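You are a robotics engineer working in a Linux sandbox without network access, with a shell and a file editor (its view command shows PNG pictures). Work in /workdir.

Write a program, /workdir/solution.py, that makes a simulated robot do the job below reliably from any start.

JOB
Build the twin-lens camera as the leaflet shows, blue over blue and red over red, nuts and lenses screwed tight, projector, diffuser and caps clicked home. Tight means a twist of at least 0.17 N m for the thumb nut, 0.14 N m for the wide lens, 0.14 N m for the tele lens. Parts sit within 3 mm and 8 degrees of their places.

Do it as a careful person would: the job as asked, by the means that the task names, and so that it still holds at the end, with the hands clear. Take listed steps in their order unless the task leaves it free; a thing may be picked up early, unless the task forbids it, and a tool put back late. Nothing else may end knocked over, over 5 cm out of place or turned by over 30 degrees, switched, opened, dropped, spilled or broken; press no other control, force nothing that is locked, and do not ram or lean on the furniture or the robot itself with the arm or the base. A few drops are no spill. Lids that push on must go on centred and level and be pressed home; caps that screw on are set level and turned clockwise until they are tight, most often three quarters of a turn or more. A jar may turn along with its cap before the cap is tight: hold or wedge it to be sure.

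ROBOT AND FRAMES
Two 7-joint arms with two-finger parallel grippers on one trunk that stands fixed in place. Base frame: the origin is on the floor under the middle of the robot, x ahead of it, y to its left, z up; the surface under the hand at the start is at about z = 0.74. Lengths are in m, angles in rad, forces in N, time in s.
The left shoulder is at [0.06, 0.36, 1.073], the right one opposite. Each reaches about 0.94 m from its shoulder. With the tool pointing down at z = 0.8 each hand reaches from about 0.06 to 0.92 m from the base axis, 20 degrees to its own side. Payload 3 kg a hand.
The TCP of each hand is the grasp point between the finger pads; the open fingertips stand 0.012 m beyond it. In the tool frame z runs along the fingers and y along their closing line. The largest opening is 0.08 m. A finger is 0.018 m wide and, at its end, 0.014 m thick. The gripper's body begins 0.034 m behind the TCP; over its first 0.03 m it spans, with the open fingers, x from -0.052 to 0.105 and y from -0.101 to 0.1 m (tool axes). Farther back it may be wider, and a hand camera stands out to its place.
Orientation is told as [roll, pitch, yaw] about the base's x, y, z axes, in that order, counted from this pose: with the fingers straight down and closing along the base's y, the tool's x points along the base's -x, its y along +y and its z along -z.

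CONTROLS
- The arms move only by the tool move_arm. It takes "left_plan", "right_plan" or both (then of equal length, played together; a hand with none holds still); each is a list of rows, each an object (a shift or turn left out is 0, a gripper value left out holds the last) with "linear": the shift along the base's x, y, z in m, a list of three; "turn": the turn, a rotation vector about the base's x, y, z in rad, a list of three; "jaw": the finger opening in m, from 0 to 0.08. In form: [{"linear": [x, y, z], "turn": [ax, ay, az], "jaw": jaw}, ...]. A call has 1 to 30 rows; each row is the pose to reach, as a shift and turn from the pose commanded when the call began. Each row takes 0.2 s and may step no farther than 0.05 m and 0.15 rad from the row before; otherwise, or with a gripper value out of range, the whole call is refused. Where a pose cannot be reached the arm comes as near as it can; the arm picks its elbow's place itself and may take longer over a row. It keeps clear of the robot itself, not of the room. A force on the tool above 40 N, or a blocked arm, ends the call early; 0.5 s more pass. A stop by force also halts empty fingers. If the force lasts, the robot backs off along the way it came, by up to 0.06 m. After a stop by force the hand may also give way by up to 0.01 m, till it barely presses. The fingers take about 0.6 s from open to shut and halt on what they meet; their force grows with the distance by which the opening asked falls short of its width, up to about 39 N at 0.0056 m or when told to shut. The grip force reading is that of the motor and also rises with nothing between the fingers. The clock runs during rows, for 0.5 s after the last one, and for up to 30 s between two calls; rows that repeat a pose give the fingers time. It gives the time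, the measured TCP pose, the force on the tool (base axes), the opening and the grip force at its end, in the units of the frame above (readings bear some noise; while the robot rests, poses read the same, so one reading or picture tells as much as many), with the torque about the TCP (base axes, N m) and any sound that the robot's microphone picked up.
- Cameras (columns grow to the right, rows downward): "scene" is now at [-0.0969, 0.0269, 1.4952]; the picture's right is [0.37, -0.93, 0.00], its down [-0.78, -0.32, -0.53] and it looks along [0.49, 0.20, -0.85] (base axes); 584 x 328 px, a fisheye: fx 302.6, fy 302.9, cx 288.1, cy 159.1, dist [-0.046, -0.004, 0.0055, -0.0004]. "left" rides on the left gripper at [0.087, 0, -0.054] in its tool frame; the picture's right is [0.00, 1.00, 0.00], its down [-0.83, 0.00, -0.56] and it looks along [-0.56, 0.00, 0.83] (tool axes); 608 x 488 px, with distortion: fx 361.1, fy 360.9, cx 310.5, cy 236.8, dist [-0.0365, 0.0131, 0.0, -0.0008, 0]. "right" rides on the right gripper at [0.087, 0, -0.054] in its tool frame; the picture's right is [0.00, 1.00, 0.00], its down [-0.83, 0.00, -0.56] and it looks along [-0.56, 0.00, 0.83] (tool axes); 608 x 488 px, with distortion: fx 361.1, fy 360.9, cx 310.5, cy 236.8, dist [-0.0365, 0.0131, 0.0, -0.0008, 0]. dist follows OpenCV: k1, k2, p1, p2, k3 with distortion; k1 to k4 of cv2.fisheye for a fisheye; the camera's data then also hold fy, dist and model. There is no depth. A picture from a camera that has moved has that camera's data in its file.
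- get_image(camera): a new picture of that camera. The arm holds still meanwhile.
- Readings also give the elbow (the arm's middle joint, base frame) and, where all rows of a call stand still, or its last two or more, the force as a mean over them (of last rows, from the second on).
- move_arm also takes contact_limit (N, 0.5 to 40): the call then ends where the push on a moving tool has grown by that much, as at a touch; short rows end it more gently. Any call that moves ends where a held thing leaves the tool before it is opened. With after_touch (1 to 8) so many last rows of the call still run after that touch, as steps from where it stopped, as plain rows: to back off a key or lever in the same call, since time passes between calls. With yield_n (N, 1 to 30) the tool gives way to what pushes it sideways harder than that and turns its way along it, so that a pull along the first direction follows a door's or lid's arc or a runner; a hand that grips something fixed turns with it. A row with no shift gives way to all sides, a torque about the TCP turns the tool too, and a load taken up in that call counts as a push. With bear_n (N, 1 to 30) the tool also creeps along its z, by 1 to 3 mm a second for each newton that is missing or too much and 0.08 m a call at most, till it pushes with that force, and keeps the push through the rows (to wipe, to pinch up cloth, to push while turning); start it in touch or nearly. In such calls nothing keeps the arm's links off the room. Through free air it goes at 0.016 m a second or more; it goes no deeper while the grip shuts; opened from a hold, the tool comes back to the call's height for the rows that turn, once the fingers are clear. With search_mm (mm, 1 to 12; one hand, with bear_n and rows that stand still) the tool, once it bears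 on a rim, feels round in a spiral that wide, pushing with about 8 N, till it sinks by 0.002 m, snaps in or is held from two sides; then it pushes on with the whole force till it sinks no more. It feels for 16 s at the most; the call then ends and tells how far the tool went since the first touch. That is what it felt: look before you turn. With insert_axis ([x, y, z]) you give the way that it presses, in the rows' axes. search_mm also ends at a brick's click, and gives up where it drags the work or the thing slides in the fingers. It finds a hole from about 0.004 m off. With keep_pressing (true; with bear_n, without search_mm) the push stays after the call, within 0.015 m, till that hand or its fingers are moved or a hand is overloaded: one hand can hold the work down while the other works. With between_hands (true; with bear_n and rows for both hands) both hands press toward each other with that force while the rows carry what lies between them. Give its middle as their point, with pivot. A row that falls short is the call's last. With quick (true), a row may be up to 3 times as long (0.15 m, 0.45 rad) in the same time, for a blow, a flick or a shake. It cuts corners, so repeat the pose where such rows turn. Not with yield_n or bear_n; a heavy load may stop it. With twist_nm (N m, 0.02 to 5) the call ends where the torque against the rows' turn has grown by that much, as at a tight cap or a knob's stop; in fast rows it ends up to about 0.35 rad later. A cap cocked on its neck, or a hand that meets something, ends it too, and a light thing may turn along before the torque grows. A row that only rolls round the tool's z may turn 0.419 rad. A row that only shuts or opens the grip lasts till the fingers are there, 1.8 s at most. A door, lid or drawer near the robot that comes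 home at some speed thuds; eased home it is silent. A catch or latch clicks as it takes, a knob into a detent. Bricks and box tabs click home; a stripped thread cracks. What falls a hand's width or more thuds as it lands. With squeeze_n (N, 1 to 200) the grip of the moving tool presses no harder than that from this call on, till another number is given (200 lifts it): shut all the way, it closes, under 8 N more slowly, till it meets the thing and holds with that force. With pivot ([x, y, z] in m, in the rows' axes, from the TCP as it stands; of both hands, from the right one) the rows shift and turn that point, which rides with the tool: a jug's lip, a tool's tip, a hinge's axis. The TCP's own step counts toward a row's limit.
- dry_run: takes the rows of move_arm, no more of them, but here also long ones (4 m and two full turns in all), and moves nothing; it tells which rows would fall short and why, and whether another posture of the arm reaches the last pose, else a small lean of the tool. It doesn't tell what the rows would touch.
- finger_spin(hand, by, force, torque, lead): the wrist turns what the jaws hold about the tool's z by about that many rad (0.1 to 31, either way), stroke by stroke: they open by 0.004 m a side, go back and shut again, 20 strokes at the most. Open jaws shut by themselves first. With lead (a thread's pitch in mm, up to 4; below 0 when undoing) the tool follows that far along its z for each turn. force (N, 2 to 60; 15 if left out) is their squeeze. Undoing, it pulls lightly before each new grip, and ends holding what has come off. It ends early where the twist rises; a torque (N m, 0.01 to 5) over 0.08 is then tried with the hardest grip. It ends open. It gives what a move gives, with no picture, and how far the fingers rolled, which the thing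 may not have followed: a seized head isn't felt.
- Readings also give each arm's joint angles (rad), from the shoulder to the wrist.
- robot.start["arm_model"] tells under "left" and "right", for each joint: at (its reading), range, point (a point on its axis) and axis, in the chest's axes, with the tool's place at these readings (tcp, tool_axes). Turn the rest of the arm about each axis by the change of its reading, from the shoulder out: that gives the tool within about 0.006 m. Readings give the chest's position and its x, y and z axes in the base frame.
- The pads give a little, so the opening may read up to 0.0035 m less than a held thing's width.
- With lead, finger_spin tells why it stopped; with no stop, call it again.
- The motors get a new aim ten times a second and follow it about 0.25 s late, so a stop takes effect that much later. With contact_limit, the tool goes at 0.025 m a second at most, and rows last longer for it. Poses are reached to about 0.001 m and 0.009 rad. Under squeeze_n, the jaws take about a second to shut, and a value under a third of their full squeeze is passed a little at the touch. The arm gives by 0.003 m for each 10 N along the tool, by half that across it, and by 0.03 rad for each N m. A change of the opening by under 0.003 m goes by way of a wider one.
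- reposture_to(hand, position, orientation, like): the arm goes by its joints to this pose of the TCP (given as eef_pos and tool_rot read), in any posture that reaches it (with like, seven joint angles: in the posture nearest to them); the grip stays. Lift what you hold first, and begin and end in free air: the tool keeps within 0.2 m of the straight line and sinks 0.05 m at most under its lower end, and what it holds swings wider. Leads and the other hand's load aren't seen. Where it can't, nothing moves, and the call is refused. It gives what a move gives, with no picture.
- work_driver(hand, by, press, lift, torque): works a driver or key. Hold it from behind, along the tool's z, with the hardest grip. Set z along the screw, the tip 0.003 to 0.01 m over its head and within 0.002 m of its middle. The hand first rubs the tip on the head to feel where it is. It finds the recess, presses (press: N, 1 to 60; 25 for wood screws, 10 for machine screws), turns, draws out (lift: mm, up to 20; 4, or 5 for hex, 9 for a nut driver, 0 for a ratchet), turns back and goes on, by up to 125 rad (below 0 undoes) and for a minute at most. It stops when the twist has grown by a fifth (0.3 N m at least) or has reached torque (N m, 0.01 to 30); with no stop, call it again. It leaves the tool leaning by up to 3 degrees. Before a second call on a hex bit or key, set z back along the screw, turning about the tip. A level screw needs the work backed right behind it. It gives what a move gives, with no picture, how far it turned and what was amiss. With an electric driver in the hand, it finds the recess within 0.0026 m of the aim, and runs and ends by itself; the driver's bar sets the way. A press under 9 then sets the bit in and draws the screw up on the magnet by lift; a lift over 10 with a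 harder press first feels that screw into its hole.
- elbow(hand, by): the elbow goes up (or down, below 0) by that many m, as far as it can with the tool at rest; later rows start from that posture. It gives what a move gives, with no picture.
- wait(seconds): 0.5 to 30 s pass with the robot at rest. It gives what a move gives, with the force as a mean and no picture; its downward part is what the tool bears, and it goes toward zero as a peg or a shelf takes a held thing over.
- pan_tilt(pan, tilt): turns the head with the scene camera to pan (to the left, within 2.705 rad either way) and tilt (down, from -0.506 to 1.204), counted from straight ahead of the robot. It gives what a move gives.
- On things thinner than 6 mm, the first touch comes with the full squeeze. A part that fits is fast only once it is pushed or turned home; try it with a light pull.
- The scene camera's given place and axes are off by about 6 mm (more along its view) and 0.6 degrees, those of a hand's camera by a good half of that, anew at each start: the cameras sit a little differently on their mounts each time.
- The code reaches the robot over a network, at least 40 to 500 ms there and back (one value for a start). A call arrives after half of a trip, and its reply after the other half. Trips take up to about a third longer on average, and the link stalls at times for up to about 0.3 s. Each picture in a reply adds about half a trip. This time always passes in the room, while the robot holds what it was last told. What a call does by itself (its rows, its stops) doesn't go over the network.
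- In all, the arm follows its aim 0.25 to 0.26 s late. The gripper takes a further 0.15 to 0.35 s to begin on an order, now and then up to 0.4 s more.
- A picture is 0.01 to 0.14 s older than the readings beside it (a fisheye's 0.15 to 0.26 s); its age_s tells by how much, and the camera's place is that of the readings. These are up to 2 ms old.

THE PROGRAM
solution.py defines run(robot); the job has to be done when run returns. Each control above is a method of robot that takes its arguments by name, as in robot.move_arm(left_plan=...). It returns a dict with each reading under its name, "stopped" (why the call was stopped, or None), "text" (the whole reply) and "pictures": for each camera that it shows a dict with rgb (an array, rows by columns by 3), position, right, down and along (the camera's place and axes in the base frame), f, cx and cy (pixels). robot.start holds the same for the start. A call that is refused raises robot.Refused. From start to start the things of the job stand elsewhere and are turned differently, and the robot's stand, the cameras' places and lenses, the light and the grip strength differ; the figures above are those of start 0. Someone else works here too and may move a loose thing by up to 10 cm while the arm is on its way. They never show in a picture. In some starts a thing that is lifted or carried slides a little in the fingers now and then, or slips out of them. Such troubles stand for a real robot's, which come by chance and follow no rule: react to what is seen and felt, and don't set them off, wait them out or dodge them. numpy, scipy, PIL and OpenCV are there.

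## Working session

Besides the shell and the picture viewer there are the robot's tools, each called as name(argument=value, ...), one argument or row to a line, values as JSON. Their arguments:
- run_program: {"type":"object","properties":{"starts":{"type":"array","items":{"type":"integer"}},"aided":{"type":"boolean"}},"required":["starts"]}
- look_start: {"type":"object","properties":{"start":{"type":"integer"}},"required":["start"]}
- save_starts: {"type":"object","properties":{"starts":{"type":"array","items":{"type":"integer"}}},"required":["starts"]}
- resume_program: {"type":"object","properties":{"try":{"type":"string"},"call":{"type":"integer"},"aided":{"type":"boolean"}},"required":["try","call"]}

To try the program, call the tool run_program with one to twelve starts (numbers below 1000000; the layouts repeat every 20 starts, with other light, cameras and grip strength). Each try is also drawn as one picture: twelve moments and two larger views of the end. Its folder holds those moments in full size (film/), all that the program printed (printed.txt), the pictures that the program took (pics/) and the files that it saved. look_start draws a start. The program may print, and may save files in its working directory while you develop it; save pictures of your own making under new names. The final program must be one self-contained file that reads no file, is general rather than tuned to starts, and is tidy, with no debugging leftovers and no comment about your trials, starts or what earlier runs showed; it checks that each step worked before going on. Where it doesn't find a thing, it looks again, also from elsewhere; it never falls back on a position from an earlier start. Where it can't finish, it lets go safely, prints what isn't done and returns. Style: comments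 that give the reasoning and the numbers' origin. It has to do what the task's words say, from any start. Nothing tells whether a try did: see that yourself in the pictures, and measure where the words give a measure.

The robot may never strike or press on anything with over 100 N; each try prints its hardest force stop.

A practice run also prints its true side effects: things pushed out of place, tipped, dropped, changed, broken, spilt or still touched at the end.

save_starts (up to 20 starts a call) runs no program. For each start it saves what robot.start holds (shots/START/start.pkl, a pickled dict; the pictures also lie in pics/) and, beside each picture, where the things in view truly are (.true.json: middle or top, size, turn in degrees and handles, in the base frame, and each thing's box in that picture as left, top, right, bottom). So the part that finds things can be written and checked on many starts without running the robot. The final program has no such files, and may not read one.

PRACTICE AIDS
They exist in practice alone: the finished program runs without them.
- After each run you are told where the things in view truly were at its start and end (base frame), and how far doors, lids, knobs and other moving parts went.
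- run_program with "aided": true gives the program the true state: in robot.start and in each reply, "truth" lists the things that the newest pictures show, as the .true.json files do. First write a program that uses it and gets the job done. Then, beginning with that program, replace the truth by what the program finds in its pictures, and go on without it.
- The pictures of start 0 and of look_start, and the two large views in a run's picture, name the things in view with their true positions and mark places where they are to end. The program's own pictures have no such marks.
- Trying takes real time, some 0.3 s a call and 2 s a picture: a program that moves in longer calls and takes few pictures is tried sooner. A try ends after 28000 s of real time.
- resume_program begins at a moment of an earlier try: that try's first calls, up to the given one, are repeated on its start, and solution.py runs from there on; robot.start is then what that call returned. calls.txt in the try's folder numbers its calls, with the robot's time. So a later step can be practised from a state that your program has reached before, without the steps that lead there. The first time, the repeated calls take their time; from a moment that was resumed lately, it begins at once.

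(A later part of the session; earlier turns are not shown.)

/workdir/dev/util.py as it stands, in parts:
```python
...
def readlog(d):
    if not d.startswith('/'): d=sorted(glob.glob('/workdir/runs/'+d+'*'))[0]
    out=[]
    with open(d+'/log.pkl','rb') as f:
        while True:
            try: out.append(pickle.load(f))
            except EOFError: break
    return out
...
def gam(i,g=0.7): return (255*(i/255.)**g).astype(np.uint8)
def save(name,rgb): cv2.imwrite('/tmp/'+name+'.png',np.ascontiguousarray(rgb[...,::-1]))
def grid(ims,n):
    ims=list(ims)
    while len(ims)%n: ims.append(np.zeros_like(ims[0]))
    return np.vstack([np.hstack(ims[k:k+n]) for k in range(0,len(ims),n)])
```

View /tmp/a.png

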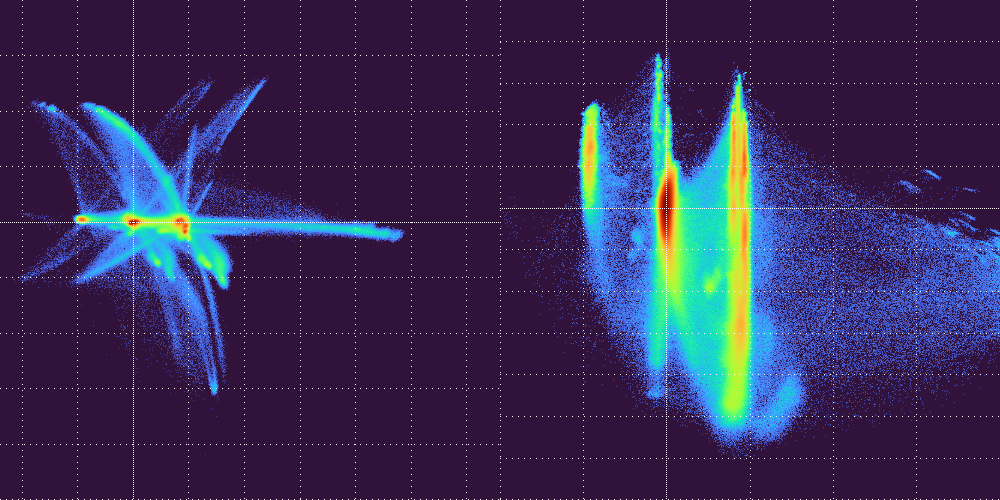

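```bash
cd /workdir && ls && wc -l src/*.py dev/*.py && cat src/p0_head.py src/p1_models.py
```

```text
dev
pics
runs
shots
solution.py
src
start0
   34 src/p0_head.py
  156 src/p1_models.py
  220 src/p2_vision.py
   73 dev/ba.py
   35 dev/base.py
   24 dev/cam.py
   16 dev/util.py
   22 dev/vis.py
  580 total
"""Builds the twin-lens camera of the leaflet."""
from collections import namedtuple

import cv2
import numpy as np
from scipy.spatial.transform import Rotation

MM = 0.001
UP = np.array([0.0, 0.0, 1.0])


def spin(vector):
    return Rotation.from_rotvec(vector).as_matrix()


def rz(angle):
    return spin(UP * angle)


def turn_between(start, end):
    return Rotation.from_matrix(end @ start.T).as_rotvec()


def wrap(angle, period=2 * np.pi):
    return (angle + period / 2) % period - period / 2


def flat(vector):
    return float(np.hypot(vector[0], vector[1]))


def grid(*axes):
    return np.stack(np.meshgrid(*axes, indexing="ij"), -1).reshape(-1, len(axes))


# ---------------------------------------------------------------- the parts

# Colours that a pixel can be tested for. HOLE is a spot darker than all around it, PLAIN is
# light without such a spot. Polished walls mirror the table, so they may have ANY colour.
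TABLE, DARK, LIGHT, GOLD, PURPLE, BLUE, RED, GREEN, HOLE, PLAIN, ANY = range(11)

Solid = namedtuple("Solid", "centre low high radius bore half top wall")


def tube(radius, low, high, top, wall=None, bore=0, at=(0, 0)):
    return Solid(np.array(at) * MM, low * MM, high * MM, radius * MM, bore * MM, None,
                 top, top if wall is None else wall)


def box(half, low, high, top, wall=None, at=(0, 0)):
    return Solid(np.array(at) * MM, low * MM, high * MM, None, None, np.array(half) * MM,
                 top, top if wall is None else wall)


def spot(radius, level, colour, bore=0, at=(0, 0)):
    """A flat mark: a tube just high enough to be seen on the face that bears it."""
    return tube(radius, level, level + 0.02, colour, bore=bore, at=at)


# Sizes in mm, measured in close-up pictures, from the middle of each part's foot. On the base
# and the plate x runs from blue to red.
EYE_X, STUD_X, PIN_XY = 50, 98, 15
MODELS = {
    "base": [box((112.5, 35.5), 0, 18, LIGHT, ANY), tube(12.8, 18, 25.5, DARK, bore=8.75),
             box((22, 4.5), 18, 18.02, BLUE, at=(-EYE_X, -29.5)),
             box((22, 4.5), 18, 18.02, RED, at=(EYE_X, -29.5))]
    + [tube(2.75, 18, 63, ANY, at=(side * STUD_X, 0)) for side in (-1, 1)]
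    + [tube(3, 18, 21, GOLD, at=at + (side * EYE_X, 0))
       for side in (-1, 1) for at in grid((-PIN_XY, PIN_XY), (-PIN_XY, PIN_XY))],
    "board": [box((19, 19), 0, 2, GREEN), tube(13.2, 2, 14, DARK)]
    + [spot(3.3, 2, GOLD, 2.2, (side * PIN_XY, side * PIN_XY)) for side in (-1, 1)],
    "filter": [tube(9.8, 0, 14, GOLD, bore=7.8), tube(7.8, 0, 7, ANY)],
    "baffle": [tube(16.7, 0, 23, DARK, bore=14.3)],
    "projector": [tube(8, 0, 6, ANY), tube(10.9, 6, 27, PURPLE), spot(4, 27, ANY)],
    "spacer": [tube(7.7, 0, 30, LIGHT, ANY), spot(3.4, 30, HOLE)],
    "plate": [box((111, 24), 0, 6, DARK), spot(8.7, 6, ANY)]
    + [spot(3.6, 6, ANY, at=(side * STUD_X, 0)) for side in (-1, 1)]
    + [tube(18.3, 6, 10, BLUE, bore=13, at=(-EYE_X, 0)), spot(13, 6, ANY, at=(-EYE_X, 0)),
       tube(14.3, 6, 10, RED, bore=9, at=(EYE_X, 0)), spot(9, 6, ANY, at=(EYE_X, 0))],
    "nut": [tube(11.8, 0, 14, LIGHT, ANY), spot(3, 14, HOLE)],
    "diffuser": [tube(8, 0, 6, ANY), tube(11.8, 6, 17.5, LIGHT), spot(4, 17.5, PLAIN)],
    "wide": [tube(12, 0, 8, ANY), tube(19, 8, 12, BLUE), tube(19, 12, 26, DARK),
             tube(20, 26, 40, DARK), spot(18.6, 40, BLUE, 16.4), spot(16.4, 40, ANY)],
    "tele": [tube(8, 0, 8, ANY), tube(14.5, 8, 12, RED), tube(14.5, 12, 46, DARK),
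             tube(15.4, 46, 60, DARK), spot(14.2, 60, RED, 12), spot(12, 60, ANY)],
    "blue cap": [tube(23, 0, 12, BLUE)],
    "red cap": [tube(18.4, 0, 12, RED)],
}


class Thing:
    """A model with its place: the middle of its foot and its axes."""

    def __init__(self, kind, position, axes=np.eye(3), solids=None):
        self.kind, self.position, self.axes = kind, np.array(position, float), axes
        self.solids = solids or MODELS[kind]
        self.height = max(solid.high for solid in self.solids)
        self.radius = max(solid.radius or flat(solid.half) for solid in self.solids)

    @property
    def yaw(self):
        return np.arctan2(self.axes[1, 0], self.axes[0, 0])

    @property
    def tilt(self):
        return np.arccos(np.clip(self.axes[2, 2], -1, 1))

    def point(self, local):
        return self.position + np.asarray(local) @ self.axes.T

    def local(self, point):
        return (point - self.position) @ self.axes

    def moved(self, shift, turn=(0, 0, 0)):
        return Thing(self.kind, self.position + shift, spin(turn) @ self.axes, self.solids)

    def corners(self):
        """The corners of a box round the thing."""
        half = np.max([abs(s.centre) + (s.radius or s.half) for s in self.solids], 0)
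        low = min(solid.low for solid in self.solids)
        return self.point(grid((-half[0], half[0]), (-half[1], half[1]), (low, self.height)))

    def cast(self, origin, rays):
        """Where each ray first meets the thing (in ray lengths), and the colour there."""
        origin, rays = self.local(origin), rays @ self.axes + 1e-12
        depth, colour = np.full(len(rays), np.inf), np.full(len(rays), TABLE)
        for solid in self.solids:
            start = origin[:2] - solid.centre
            faces = np.sort((np.array([solid.low, solid.high]) - origin[2]) / rays[:, 2:], 1)
            if solid.radius:
                enter, leave = through_circle(start, rays[:, :2], solid.radius)
            else:
                near, far = (-solid.half - start) / rays[:, :2], (solid.half - start) / rays[:, :2]
                enter, leave = np.minimum(near, far).max(1), np.maximum(near, far).min(1)
            hit = np.maximum(enter, faces[:, 0])
            if solid.bore:
                enter, inner_wall = through_circle(start, rays[:, :2], solid.bore)
                hit = np.where((enter < hit) & (hit < inner_wall), inner_wall, hit)
            first = (hit > 0) & (hit < np.minimum(leave, faces[:, 1])) & (hit < depth)
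            depth[first] = hit[first]
            colour[first] = np.where(hit == faces[:, 0], solid.top, solid.wall)[first]
        return depth, colour

    def edges(self, eye):
        """Points 2 mm apart on all rims and outlines as seen from eye, with their tangents."""
        eye, lines = self.local(eye), []

        def line(start, end):
            count = int(np.linalg.norm(end - start) / (2 * MM))
            if count:
                along = (np.arange(count)[:, None] + 0.5) / count
                lines.append(np.c_[start + along * (end - start), np.tile(end - start, (count, 1))])

        for solid in self.solids:
            foot, head = (np.r_[solid.centre, level] for level in (solid.low, solid.high))
            ends = (head, foot) if solid.high - solid.low > 0.1 * MM else (head,)
            if solid.radius:
                for end, radius in [(e, solid.radius) for e in ends] + [(head, solid.bore)]:
                    angle = np.linspace(0, 2 * np.pi, int(np.pi * radius / MM), endpoint=False)
                    out = np.c_[np.cos(angle), np.sin(angle), 0 * angle]
                    lines.append(np.c_[end + radius * out, np.cross(UP, out)])
                to_eye = eye - foot
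                graze = np.arccos(min(1, solid.radius / max(flat(to_eye), MM)))
                for angle in np.arctan2(to_eye[1], to_eye[0]) + np.array([-graze, graze]):
                    out = solid.radius * rz(angle)[:, 0]
                    line(foot + out, head + out)
            else:
                ring = np.c_[solid.half * [[-1, -1], [1, -1], [1, 1], [-1, 1]], np.zeros(4)]
                for k in range(4):
                    for end in ends:
                        line(end + ring[k - 1], end + ring[k])
        lines = np.vstack(lines)
        tangents = lines[:, 3:] / np.linalg.norm(lines[:, 3:], axis=1, keepdims=True)
        return self.point(lines[:, :3]), tangents @ self.axes.T


def through_circle(start, steps, radius):
    """Where flat rays enter and leave a circle round the origin; a miss gives an empty span."""
    a, b = (steps ** 2).sum(1), steps @ start
    root = np.sqrt(np.maximum(b * b - a * (start @ start - radius ** 2), 0))
    return (-b - root) / a, (-b + root) / a


def fingers(position, axes, opening):
    """The two fingers, a little oversize, as a thing in the tool's axes."""
    inner = opening / 2 / MM
    solids = [box((10, 8), -9, 13, ANY, at=(0, side * (inner + 7.5))) for side in (-1, 1)]
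    solids += [box((13, 13), -60, -5, ANY, at=(0, side * (inner + 16))) for side in (-1, 1)]
    return Thing("fingers", position, axes, solids)
```

```bash
cd /workdir && cat src/p2_vision.py dev/vis.py dev/util.py dev/base.py
```

```text
# ---------------------------------------------------------------- seeing

class View:
    """A picture with the camera's place and axes (right, down, along) and its colour masks."""

    def __init__(self, picture, position, axes, hand, table_tint=None):
        self.position, self.axes, self.hand = position, axes, hand
        self.focal = np.array([picture["f"], picture["fy"]])
        self.centre = np.array([picture["cx"], picture["cy"]])
        self.dist = np.array(picture["dist"], float)
        self.rgb = picture["rgb"].astype(np.float32)
        self.size = np.array(self.rgb.shape[1::-1])
        self.tint, self.masks = colour_masks(self.rgb, table_tint)

    def project(self, points):
        seen = (points - self.position) @ self.axes
        # Clipped well outside the picture, where the lens formula would fold back.
        xy = np.clip(seen[..., :2] / np.maximum(seen[..., 2:], MM), -1.5, 1.5)
        x, y, r2 = xy[..., 0], xy[..., 1], (xy ** 2).sum(-1)
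        k1, k2, p1, p2, k3 = self.dist
        gain = 1 + r2 * (k1 + r2 * (k2 + r2 * k3))
        bent = np.stack([x * gain + 2 * p1 * x * y + p2 * (r2 + 2 * x * x),
                         y * gain + 2 * p2 * x * y + p1 * (r2 + 2 * y * y)], -1)
        return bent * self.focal + self.centre

    def rays(self, pixels):
        bent = (np.reshape(pixels, (-1, 1, 2)) - self.centre) / self.focal
        xy = cv2.undistortPoints(bent, np.eye(3), self.dist).reshape(-1, 2)
        return np.c_[xy, np.ones(len(xy))] @ self.axes.T

    def on_level(self, pixels, level):
        rays = self.rays(pixels)
        return self.position + rays * (level - self.position[2]) / np.minimum(rays[:, 2:], -1e-3)

    def inside(self, pixels, margin=1):
        return ((pixels >= margin) & (pixels <= self.size - 1 - margin)).all(-1)

    def cast(self, things, rays):
        """Depth, colour and index of the first thing on each ray; -1 where there is none."""
        depth, colour = np.full(len(rays), np.inf), np.full(len(rays), TABLE)
        index = np.full(len(rays), -1)
        for k, thing in enumerate(things):
            hit, shade = thing.cast(self.position, rays)
            first = hit < depth
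            depth[first], colour[first], index[first] = hit[first], shade[first], k
        return depth, colour, index


def colour_masks(rgb, tint):
    """Sorts pixels by their colour relative to the teal table, which cancels the light's cast.

    Colours are log ratios. Relative to the table, (red/green, blue/green) is (0.22, 0) for grey,
    (1.15, 0) red, (-0.2, 0.5) blue, (0.55, 0.6) purple, (0.36, -0.7) gold and (-0.24, -0.26)
    green; the limits lie between those. Dark and light overlap, for gloss and shadow.
    """
    log = np.log(cv2.GaussianBlur(rgb, (0, 0), 0.7) + 4)
    ratios, light = log[..., ::2] - log[..., 1:2], log.mean(2)
    if tint is None:
        # Of the large areas in view the table is the least red.
        tint = np.array([np.percentile(ratios[..., 0], 10), np.median(ratios[..., 1])])
        for _ in range(3):
            tint = np.median(ratios[np.linalg.norm(ratios - tint, axis=2) < 0.08], 0)
    red, blue = np.moveaxis(ratios - tint, 2, 0)
    teal = np.hypot(red, blue) < 0.05
    light -= np.median(light[teal] if teal.any() else light)
    grey = (red > 0.11) & (red < 0.45) & (abs(blue) < 0.2)
    # 25 px is wider than any part's bore looks from the nearest view.
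    pit = cv2.morphologyEx(light, cv2.MORPH_BLACKHAT, np.ones((25, 25), np.uint8))
    masks = np.ones((ANY + 1,) + light.shape, bool)
    masks[TABLE] = (red > -0.12) & (red < 0.11) & (abs(blue) < 0.11) & (light > -1)
    masks[DARK] = grey & (light < -0.15) | (light < -0.6) & (red < 0.45) & (abs(blue) < 0.25)
    masks[LIGHT] = grey & (light > -0.35)
    masks[GOLD] = (blue < -0.22) & (red > 0.08)
    masks[PURPLE] = (blue > 0.2) & (red > 0.3)
    masks[BLUE] = (blue > 0.2) & (red < 0.17)
    masks[RED] = (red > 0.5) & (abs(blue) < 0.25)
    masks[GREEN] = (blue < -0.1) & (red < 0.08)
    masks[HOLE] = pit > 0.2
    masks[PLAIN] = masks[LIGHT] & (pit < 0.12)
    return tint, masks


def stencil(view, thing, others, halo):
    """Points on the thing that the view should show, with their colours.

    With halo, also points in a band of 2 to 5 mm round its outline, which should show the table.
    """
    outline = view.project(thing.corners())
    per_mm = view.focal[0] * MM / max((thing.position - view.position) @ view.axes[:, 2], 0.05)
    low = np.maximum(outline.min(0) - 6 * per_mm, 1)
    high = np.minimum(outline.max(0) + 6 * per_mm, view.size - 2)
    if (high - low).min() < 4:
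        return np.zeros((0, 3)), np.zeros(0, int)
    step = max(1, np.sqrt((high - low).prod() / 3000))
    columns, rows = (np.arange(a, b, step) for a, b in zip(low, high))
    rays = view.rays(grid(columns, rows))
    depth, colour, index = view.cast([thing, view.hand] + others, rays)
    keep = (index == 0) & (colour != ANY)
    if halo:
        empty = (index < 0).reshape(len(columns), -1).astype(np.uint8)
        away = cv2.distanceTransform(empty, cv2.DIST_L2, 3).ravel() * step / per_mm
        own = (index != 0).reshape(len(columns), -1).astype(np.uint8)
        near = cv2.distanceTransform(own, cv2.DIST_L2, 3).ravel() * step / per_mm
        band = (away > 2) & (near < 5 + step / per_mm)
        depth[band] = (thing.position - view.position) @ view.axes[:, 2]
        keep |= band
    return view.position + rays[keep] * depth[keep, None], colour[keep]


def agreement(view, points, colours):
    """How well stencils (one for each leading index) fit: 1 is perfect.

    Each colour counts alike, so a thin ring or a small hole weighs as much as a large wall.
    """
    pixels = np.clip(np.rint(view.project(points)).astype(int), 0, view.size - 1)
    hits = view.masks[colours, pixels[..., 1], pixels[..., 0]]
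    shares = [hits[..., colours == c].mean(-1) for c in set(colours) if (colours == c).sum() > 3]
    return np.prod(shares, 0) ** (1 / len(shares)) if shares else np.zeros(points.shape[:-2])


def match(view, thing, others=(), halo=False):
    return float(agreement(view, *stencil(view, thing, list(others), halo)))


def slide(view, thing, reach, turns=(0,), others=(), halo=True):
    """The thing at the level shift (within reach) and turn where its colours fit best."""
    points, colours = stencil(view, thing, list(others), halo)
    if not len(points):
        return thing
    # 80 points of each colour are enough to rank the places.
    few = np.concatenate([np.flatnonzero(colours == c)[::1 + (colours == c).sum() // 80]
                          for c in set(colours)])
    points, colours = points[few] - thing.position, colours[few]
    steps = np.linspace(-reach, reach, 11)
    shifts = grid(steps, steps, [0])
    scores = np.array([agreement(view, (thing.position + shifts)[:, None] + points @ rz(turn).T,
                                 colours) for turn in turns])
    best = scores >= scores.max() - 0.01
    k = np.argmax(best.sum(1))
    return thing.moved(shifts[best[k]].mean(0), UP * turns[k])


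Edges = namedtuple("Edges", "points normals pixels expected")


def find_edges(view, things, others, width):
    """Pairs the things' visible colour borders with the nearest strong edges in the picture."""
    points, tangents = map(np.vstack, zip(*(thing.edges(view.position) for thing in things)))
    pixels = view.project(points)
    along = view.project(points + tangents * 0.1 * MM) - pixels
    normals = along[:, ::-1] * (1, -1) / (np.linalg.norm(along, axis=1, keepdims=True) + 1e-9)
    keep = view.inside(pixels, width + 2)
    points, pixels, normals = points[keep], pixels[keep], normals[keep]
    if not len(points):
        return Edges(points, normals, pixels, 0)
    scene = [view.hand] + things + others
    # A point is hidden by anything more than 0.5% nearer the camera, or next to a finger.
    visible = view.cast(scene, points - view.position)[0] > 0.995
    (_, colour_a, index_a), (_, colour_b, index_b) = (
        view.cast(scene, view.rays(pixels + side * normals)) for side in (-1, 1))
    keep = visible & (colour_a != colour_b) & (index_a != 0) & (index_b != 0)
    points, pixels, normals = points[keep], pixels[keep], normals[keep]
    if not len(points):
        return Edges(points, normals, pixels, 0)
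    offsets = np.arange(-width - 1, width + 1.1, 0.25)
    across = (pixels[:, None] + normals[:, None] * offsets[:, None]).astype(np.float32)
    profile = cv2.remap(view.rgb, across[..., 0], across[..., 1], cv2.INTER_LINEAR)
    profile = cv2.GaussianBlur(profile, (9, 1), 2, borderType=cv2.BORDER_REPLICATE)
    slope, offsets = np.linalg.norm(profile[:, 4:] - profile[:, :-4], axis=2), offsets[2:-2]
    peaks = (slope[:, 1:-1] >= slope[:, :-2]) & (slope[:, 1:-1] >= slope[:, 2:])
    appeal = slope[:, 1:-1] * peaks * np.exp(-0.5 * (offsets[1:-1] / width) ** 2)
    row, peak = np.arange(len(points)), appeal.argmax(1) + 1
    before, top, after = (slope[row, peak + k] for k in (-1, 0, 1))
    offset = offsets[peak] + 0.125 * (after - before) / np.maximum(2 * top - before - after, 1e-3)
    # Grain alone gives slopes of up to 4 grey levels a pixel.
    keep = (appeal.max(1) > 0) & (top > 5)
    found = pixels + normals * offset[:, None]
    return Edges(points[keep], normals[keep], found[keep], len(points))


def solve(residuals, spread, start):
    """Robust Gauss-Newton on pixel residuals; spread is each unknown's prior deviation."""
    free, x = np.flatnonzero(spread), np.array(start, float)
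    prior = np.diag(1 / np.asarray(spread, float)[free] ** 2)
    for scale in (2, 1, 0.5, 0.5):
        r = residuals(x)
        slopes = np.array([residuals(x + 1e-5 * np.eye(len(x))[k]) - r for k in free]) / 1e-5
        weighted = slopes / (1 + (r / scale) ** 2)
        x[free] -= np.linalg.solve(weighted @ slopes.T + prior, weighted @ r + prior @ x[free])
    return x


def fit(view, things, spread, others=(), axes=np.eye(3), widths=(4, 2, 1.5)):
    """Moves things as one body onto the picture's edges.

    spread gives the prior deviation of three shifts and three turns along axes; 0 holds one
    fixed. Returns the moved things and the share of their edges that lie within a pixel.
    """
    origin, x, share = things[0].position, np.zeros(6), 0

    def placed(x):
        shift, turn = axes @ x[:3], axes @ x[3:]
        arms = [thing.position - origin for thing in things]
        return [t.moved(shift + spin(turn) @ arm - arm, turn) for t, arm in zip(things, arms)]

    for width in widths:
        edges = find_edges(view, placed(x), list(others), width)
        if len(edges.points) < 8:
            return placed(x), 0
        arms = (edges.points - origin - axes @ x[:3]) @ spin(axes @ x[3:])

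        def residuals(x):
            points = origin + axes @ x[:3] + arms @ spin(axes @ x[3:]).T
            return ((view.project(points) - edges.pixels) * edges.normals).sum(1)

        x = solve(residuals, spread, x)
        share = (abs(residuals(x)) < 1).sum() / edges.expected
    return placed(x), share

import sys; sys.path.insert(0,'/workdir/dev')
from util import *
import json
exec(''.join(open(f).read() for f in sorted(glob.glob('/workdir/src/p*.py'))))
np.set_printoptions(precision=2,suppress=True,linewidth=200)
TOOL0=np.diag([-1.,1,-1])
def rawview(p,e,h,mount=np.zeros(6),tint=None,bias=np.zeros(3)):
    R=Rotation.from_matrix(np.array([p['right'],p['down'],p['along']]).T).as_matrix()
    tp=np.array(e[h+'_eef_pos']); tR=Rotation.from_euler('xyz',e[h+'_tool_rot']).as_matrix()@TOOL0
    v=View(p,np.array(p['position'])+bias+R@mount[:3],R@spin(mount[3:]),fingers(tp,tR,e[h+'_opening']),tint)
    v.tp,v.tR=tp,tR
    return v
def draw(v,things,others=[],k=3,crop=True,pad=25,width=2,size=None):
    im=gam(up(v.rgb.astype(np.uint8),k),0.65).copy()
    for t in things:
        P,T=t.edges(v.position); vis=v.cast([v.hand]+things+others,P-v.position)[0]>0.995
        for u in v.project(P[vis]): cv2.circle(im,tuple(np.rint((u+.5)*k-.5).astype(int).tolist()),1,(255,255,0),-1)
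    if crop:
        u=np.vstack([v.project(t.corners()) for t in things]); c=(u.min(0)+u.max(0))/2*k
        s=size or int((u.max(0)-u.min(0)).max()*k+pad)
        im=cv2.getRectSubPix(im,(s,s),tuple(c))
    return np.ascontiguousarray(im[::-1,::-1])
import pickle, numpy as np, cv2, glob
def readlog(d):
    if not d.startswith('/'): d=sorted(glob.glob('/workdir/runs/'+d+'*'))[0]
    out=[]
    with open(d+'/log.pkl','rb') as f:
        while True:
            try: out.append(pickle.load(f))
            except EOFError: break
    return out
def up(i,k): return cv2.resize(i,None,fx=k,fy=k,interpolation=cv2.INTER_CUBIC)
def gam(i,g=0.7): return (255*(i/255.)**g).astype(np.uint8)
def save(name,rgb): cv2.imwrite('/tmp/'+name+'.png',np.ascontiguousarray(rgb[...,::-1]))
def grid(ims,n):
    ims=list(ims)
    while len(ims)%n: ims.append(np.zeros_like(ims[0]))
    return np.vstack([np.hstack(ims[k:k+n]) for k in range(0,len(ims),n)])
import numpy as np, cv2, json, pickle, os, sys
from scipy.spatial.transform import Rotation as Rot
R0=np.diag([-1.,1.,-1.])
def rpy2R(r): return Rot.from_euler('xyz',r).as_matrix()
class Bot:
    def __init__(s,robot):
        s.r=robot; s.last=robot.start
        s.cmd={h:(np.array(robot.start[h+'_eef_pos']),rpy2R(robot.start[h+'_tool_rot'])) for h in('left','right')}
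    def pose(s,h): return np.array(s.last[h+'_eef_pos']),rpy2R(s.last[h+'_tool_rot'])
    def go(s,h,p,R=None,jaw=None,step=0.045,**k):
        p0,Ra=s.cmd[h]
        if R is None: R=Ra
        d=np.array(p)-p0; w=Rot.from_matrix(R@Ra.T).as_rotvec()
        n=int(max(1,np.ceil(np.linalg.norm(d)/step),np.ceil(np.linalg.norm(w)/0.14)))
        rows=[dict(linear=list(d*(i+1)/n),turn=list(w*(i+1)/n),**({} if jaw is None else {'jaw':jaw})) for i in range(n)]
        s.last=s.r.move_arm(**{h+'_plan':rows},**k)
        s.cmd[h]=(np.array(p),R)
        if s.last['stopped']: print('stopped',s.last['stopped']); s.cmd[h]=s.pose(h)
        return s.last
    def cam_at(s,h,target,dist,R):
        along=R@R0@np.array([-0.5623,0,0.827]); c=np.array(target)-along*dist
        return s.go(h,c-R@R0@np.array([0.087,0,-0.054]),R)
class Log:
    """Records each call and reply (development only)."""
    def __init__(s,robot):
        s._r=robot; s.start=robot.start; s.Refused=robot.Refused; s.log=[]; s.n=0
    def __getattr__(s,name):
        f=getattr(s._r,name)
        def g(**k):
            r=f(**k); s.n+=1
            e={a:b for a,b in r.items() if a!='pictures'}
            e['pictures']={c:dict(p) for c,p in r.get('pictures',{}).items()}
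            with open('log.pkl','ab') as o: pickle.dump((s.n,name,k,e),o)
            return r
        return g
```

```bash
cd /workdir && ls runs runs/005_start0 runs/003_start0/pics | head -80 && python3 -c "
import sys; sys.path.insert(0,'dev')
from util import *
L=readlog('005')
import pickle
for n,name,k,e in L[:12]:
    print(n,name,list(e.keys())[:30] if n<3 else '')
for n,name,k,e in L:
    if 'truth' in e and e['truth']:
        for t in e['truth']: print(t)
        break
"; cat shots/0/pics/*scene*.true.json | head -c 3000
```

```text
runs:
002_start0
003_start0
004_start0
005_start0
006_start100
006_start101
006_start102
006_start103
006_start104
006_start105
006_start106
006_start107
006_start108
006_start109
007_start110
007_start111
007_start112
007_start113
007_start114
007_start115
007_start116
007_start117
007_start118
007_start119

runs/003_start0/pics:
000_left.json
000_left.png
000_right.json
000_right.png
000_scene.json
000_scene.png
003_left.json
003_left.png
007_left.json
007_left.png
011_left.json
011_left.png
014_left.json
014_left.png
018_left.json
018_left.png
023_left.json
023_left.png
027_left.json
027_left.png
030_left.json
030_left.png
034_left.json
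034_left.png
038_left.json
038_left.png
042_left.json
042_left.png
047_left.json
047_left.png
050_left.json
050_left.png
055_left.json
055_left.png
059_left.json
059_left.png
064_left.json
064_left.png
068_left.json
068_left.png
073_left.json
073_left.png
078_left.json
078_left.png
081_left.json
081_left.png
086_left.json
086_left.png
092_right.json
092_right.png
097_right.json
097_right.png
102_right.json
1 move_arm ['stopped', 'text', 'time_s', 'left_eef_pos', 'left_tool_rot', 'left_ft_force', 'left_moment', 'left_opening', 'left_grasp_force', 'left_joint angles', 'left_elbow', 'right_eef_pos', 'right_tool_rot', 'right_ft_force', 'right_moment', 'right_opening', 'right_grasp_force', 'right_joint angles', 'right_elbow', "left joints allow a turn about the tool's z of", 'chest position', 'chest axes', 'head pan, tilt', 'truth', 'pictures']
2 wait ['stopped', 'text', 'time_s', 'left_eef_pos', 'left_tool_rot', 'left_ft_force', 'left_mean force', 'left_moment', 'left_opening', 'left_grasp_force', 'left_joint angles', 'left_elbow', 'right_eef_pos', 'right_tool_rot', 'right_ft_force', 'right_mean force', 'right_moment', 'right_opening', 'right_grasp_force', 'right_joint angles', 'right_elbow', 'chest position', 'chest axes', 'head pan, tilt', 'truth', 'pictures']
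3 wait 
4 move_arm 
5 move_arm 
6 move_arm 
7 move_arm 
8 move_arm 
9 move_arm 
10 move_arm 
11 move_arm 
12 move_arm 
{'name': 'camera base', 'centre': [0.451, 0.345, 0.771], 'size': [0.226, 0.072, 0.063], 'yaw': -79.0, 'tilt': 0, 'foot_top_z': [0.74, 0.803]}
{'name': 'sensor board', 'centre': [0.389, 0.515, 0.747], 'size': [0.038, 0.038, 0.014], 'yaw': 156.0, 'tilt': 0, 'foot_top_z': [0.74, 0.754]}
{'name': 'filter cell', 'centre': [0.673, 0.369, 0.747], 'size': [0.02, 0.02, 0.014], 'yaw': 92.0, 'tilt': 0, 'foot_top_z': [0.74, 0.754]}
{'name': 'light baffle', 'centre': [0.473, 0.534, 0.751], 'size': [0.034, 0.033, 0.023], 'yaw': -146.0, 'tilt': 0, 'foot_top_z': [0.74, 0.763]}
{'name': 'spacer', 'centre': [0.642, -0.172, 0.755], 'size': [0.016, 0.015, 0.03], 'yaw': 45.0, 'tilt': 0, 'foot_top_z': [0.74, 0.77]}
{'name': 'sensor board', 'centre': [0.674, 0.262, 0.747], 'size': [0.038, 0.038, 0.014], 'yaw': -57.0, 'tilt': 0, 'foot_top_z': [0.74, 0.754]}
{'name': 'light baffle', 'centre': [0.55, 0.546, 0.751], 'size': [0.034, 0.033, 0.023], 'yaw': 112.0, 'tilt': 0, 'foot_top_z': [0.74, 0.763]}
{'name': 'spacer', 'centre': [0.499, 0.101, 0.755], 'size': [0.016, 0.015, 0.03], 'yaw': 10.0, 'tilt': 0, 'foot_top_z': [0.74, 0.77]}
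{'name': 'front plate', 'centre': [0.655, 0.513, 0.759], 'size': [0.222, 0.048, 0.01], 'yaw': -88.0, 'tilt': 0, 'foot_top_z': [0.754, 0.764]}
{'name': 'thumb nut', 'centre': [0.548, 0.029, 0.747], 'size': [0.024, 0.024, 0.014], 'yaw': -106.0, 'tilt': 0, 'foot_top_z': [0.74, 0.754]}
{'name': 'thumb nut', 'centre': [0.583, -0.062, 0.747], 'size': [0.024, 0.024, 0.014], 'yaw': -129.0, 'tilt': 0, 'foot_top_z': [0.74, 0.754]}
{'name': 'dot projector', 'centre': [0.691, -0.233, 0.753], 'size': [0.022, 0.022, 0.027], 'yaw': 89.0, 'tilt': 0, 'foot_top_z': [0.74, 0.767]}
{'name': 'diffuser', 'centre': [0.612, 0.235, 0.749], 'size': [0.024, 0.024, 0.018], 'yaw': 86.0, 'tilt': 0, 'foot_top_z': [0.74, 0.757]}
{'name': 'wide lens', 'centre': [0.701, -0.045, 0.76], 'size': [0.04, 0.04, 0.04], 'yaw': 91.0, 'tilt': 0, 'foot_top_z': [0.74, 0.78]}
{'name': 'lens cap', 'centre': [0.49, -0.211, 0.746], 'size': [0.046, 0.046, 0.012], 'yaw': -66.0, 'tilt': 0, 'foot_top_z': [0.74, 0.752]}
{'name': 'tele lens', 'centre': [0.478, -0.009, 0.77], 'size': [0.031, 0.031, 0.06], 'yaw': 12.0, 'tilt': 0, 'foot_top_z': [0.74, 0.8]}
{"time_s": 0.0, "things": [{"name": "camera base", "centre": [0.451, 0.345, 0.771], "size": [0.226, 0.072, 0.063], "yaw": -79.0, "tilt": 0, "foot_top_z": [0.74, 0.803], "box": [221, 101, 294, 132]}, {"name": "sensor board", "centre": [0.389, 0.515, 0.747], "size": [0.038, 0.038, 0.014], "yaw": 156.0, "tilt": 0, "foot_top_z": [0.74, 0.754], "box": [197, 113, 212, 125]}, {"name": "filter cell", "centre": [0.673, 0.369, 0.747], "size": [0.02, 0.02, 0.014], "yaw": 92.0, "tilt": 0, "foot_top_z": [0.74, 0.754]}, {"name": "light baffle", "centre": [0.473, 0.534, 0.751], "size": [0.034, 0.033, 0.023], "yaw": -146.0, "tilt": 0, "foot_top_z": [0.74, 0.763], "box": [206, 92, 216, 104]},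 {"name": "spacer", "centre": [0.642, -0.172, 0.755], "size": [0.016, 0.015, 0.03], "yaw": 45.0, "tilt": 0, "foot_top_z": [0.74, 0.77]}, {"name": "sensor board", "centre": [0.674, 0.262, 0.747], "size": [0.038, 0.038, 0.014], "yaw": -57.0, "tilt": 0, "foot_top_z": [0.74, 0.754], "box": [299, 77, 311, 86]}, {"name": "light baffle", "centre": [0.55, 0.546, 0.751], "size": [0.034, 0.033, 0.023], "yaw": 112.0, "tilt": 0, "foot_top_z": [0.74, 0.763], "box": [214, 78, 224, 89]}, {"name": "spacer", "centre": [0.499, 0.101, 0.755], "size": [0.016, 0.015, 0.03], "yaw": 10.0, "tilt": 0, "foot_top_z": [0.74, 0.77]}, {"name": "front plate", "centre": [0.655, 0.513, 0.759], "size": [0.222, 0.048, 0.01], "yaw": -88.0, "tilt": 0, "foot_top_z": [0.754, 0.764], "box": [212, 55, 270, 79]}, {"name": "thumb nut", "centre": [0.548, 0.029, 0.747], "size": [0.024, 0.024, 0.014], "yaw": -106.0, "tilt": 0, "foot_top_z": [0.74, 0.754]}, {"name": "thumb nut", "centre": [0.583, -0.062, 0.747], "size": [0.024, 0.024, 0.014], "yaw": -129.0, "tilt": 0, "foot_top_z": [0.74, 0.754]}, {"name": "dot projector", "centre": [0.691, -0.233, 0.753], "size": [0.022, 0.022, 0.027], "yaw": 89.0, "tilt": 0, "foot_top_z": [0.74, 0.767], "box": [432, 114, 440, 122]}, {"name": "diffuser", "centre": [0.612, 0.235, 0.749], "size": [0.024, 0.024, 0.018], "yaw": 86.0, "tilt": 0, "foot_top_z": [0.74, 0.757]}, {"name": "wide lens", "centre": [0.701, -0.045, 0.76], "size": [0.04, 0.04, 0.04], "yaw": 91.0, "tilt": 0, "foot_top_z": [0.74, 0.78], "box": [382, 91, 396, 105]}, {"name": "lens cap", "centre": [0.49, -0.211, 0.746], "size": [0.046, 0.046, 0.012], "yaw": -66.0, "tilt": 0, "foot_top_z": [0.74, 0.752], "box": [417, 155, 431, 169]}, {"name": "tele lens", "centre": [0.478, -0.009, 0.77], "size": [0.031, 0.031, 0.06], "yaw":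 12.0, "tilt": 0, "foot_top_z": [0.74, 0.8], "box": [360, 131, 374, 150]}]}
```

View /workdir/start0/pics/000_scene.png

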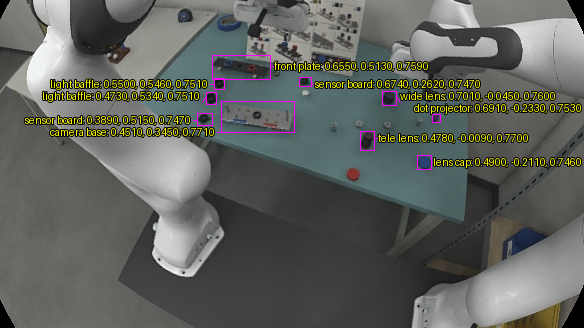

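```bash
cd /workdir && python3 -c "
import sys; sys.path.insert(0,'dev')
from util import *
import glob
fs=sorted(glob.glob('runs/003_start0/pics/*_left.png')+glob.glob('runs/003_start0/pics/*_right.png'))
print(len(fs)); 
ims=[cv2.imread(f)[::-1,::-1,::-1] for f in fs]
ims=[cv2.putText(cv2.resize(gam(i,0.75),(304,244)),f.split('/')[-1][:-4],(4,14),0,0.5,(255,255,0)) for i,f in zip(ims,fs)]
save('all3',grid(ims,6))
"
```

```text
29
```

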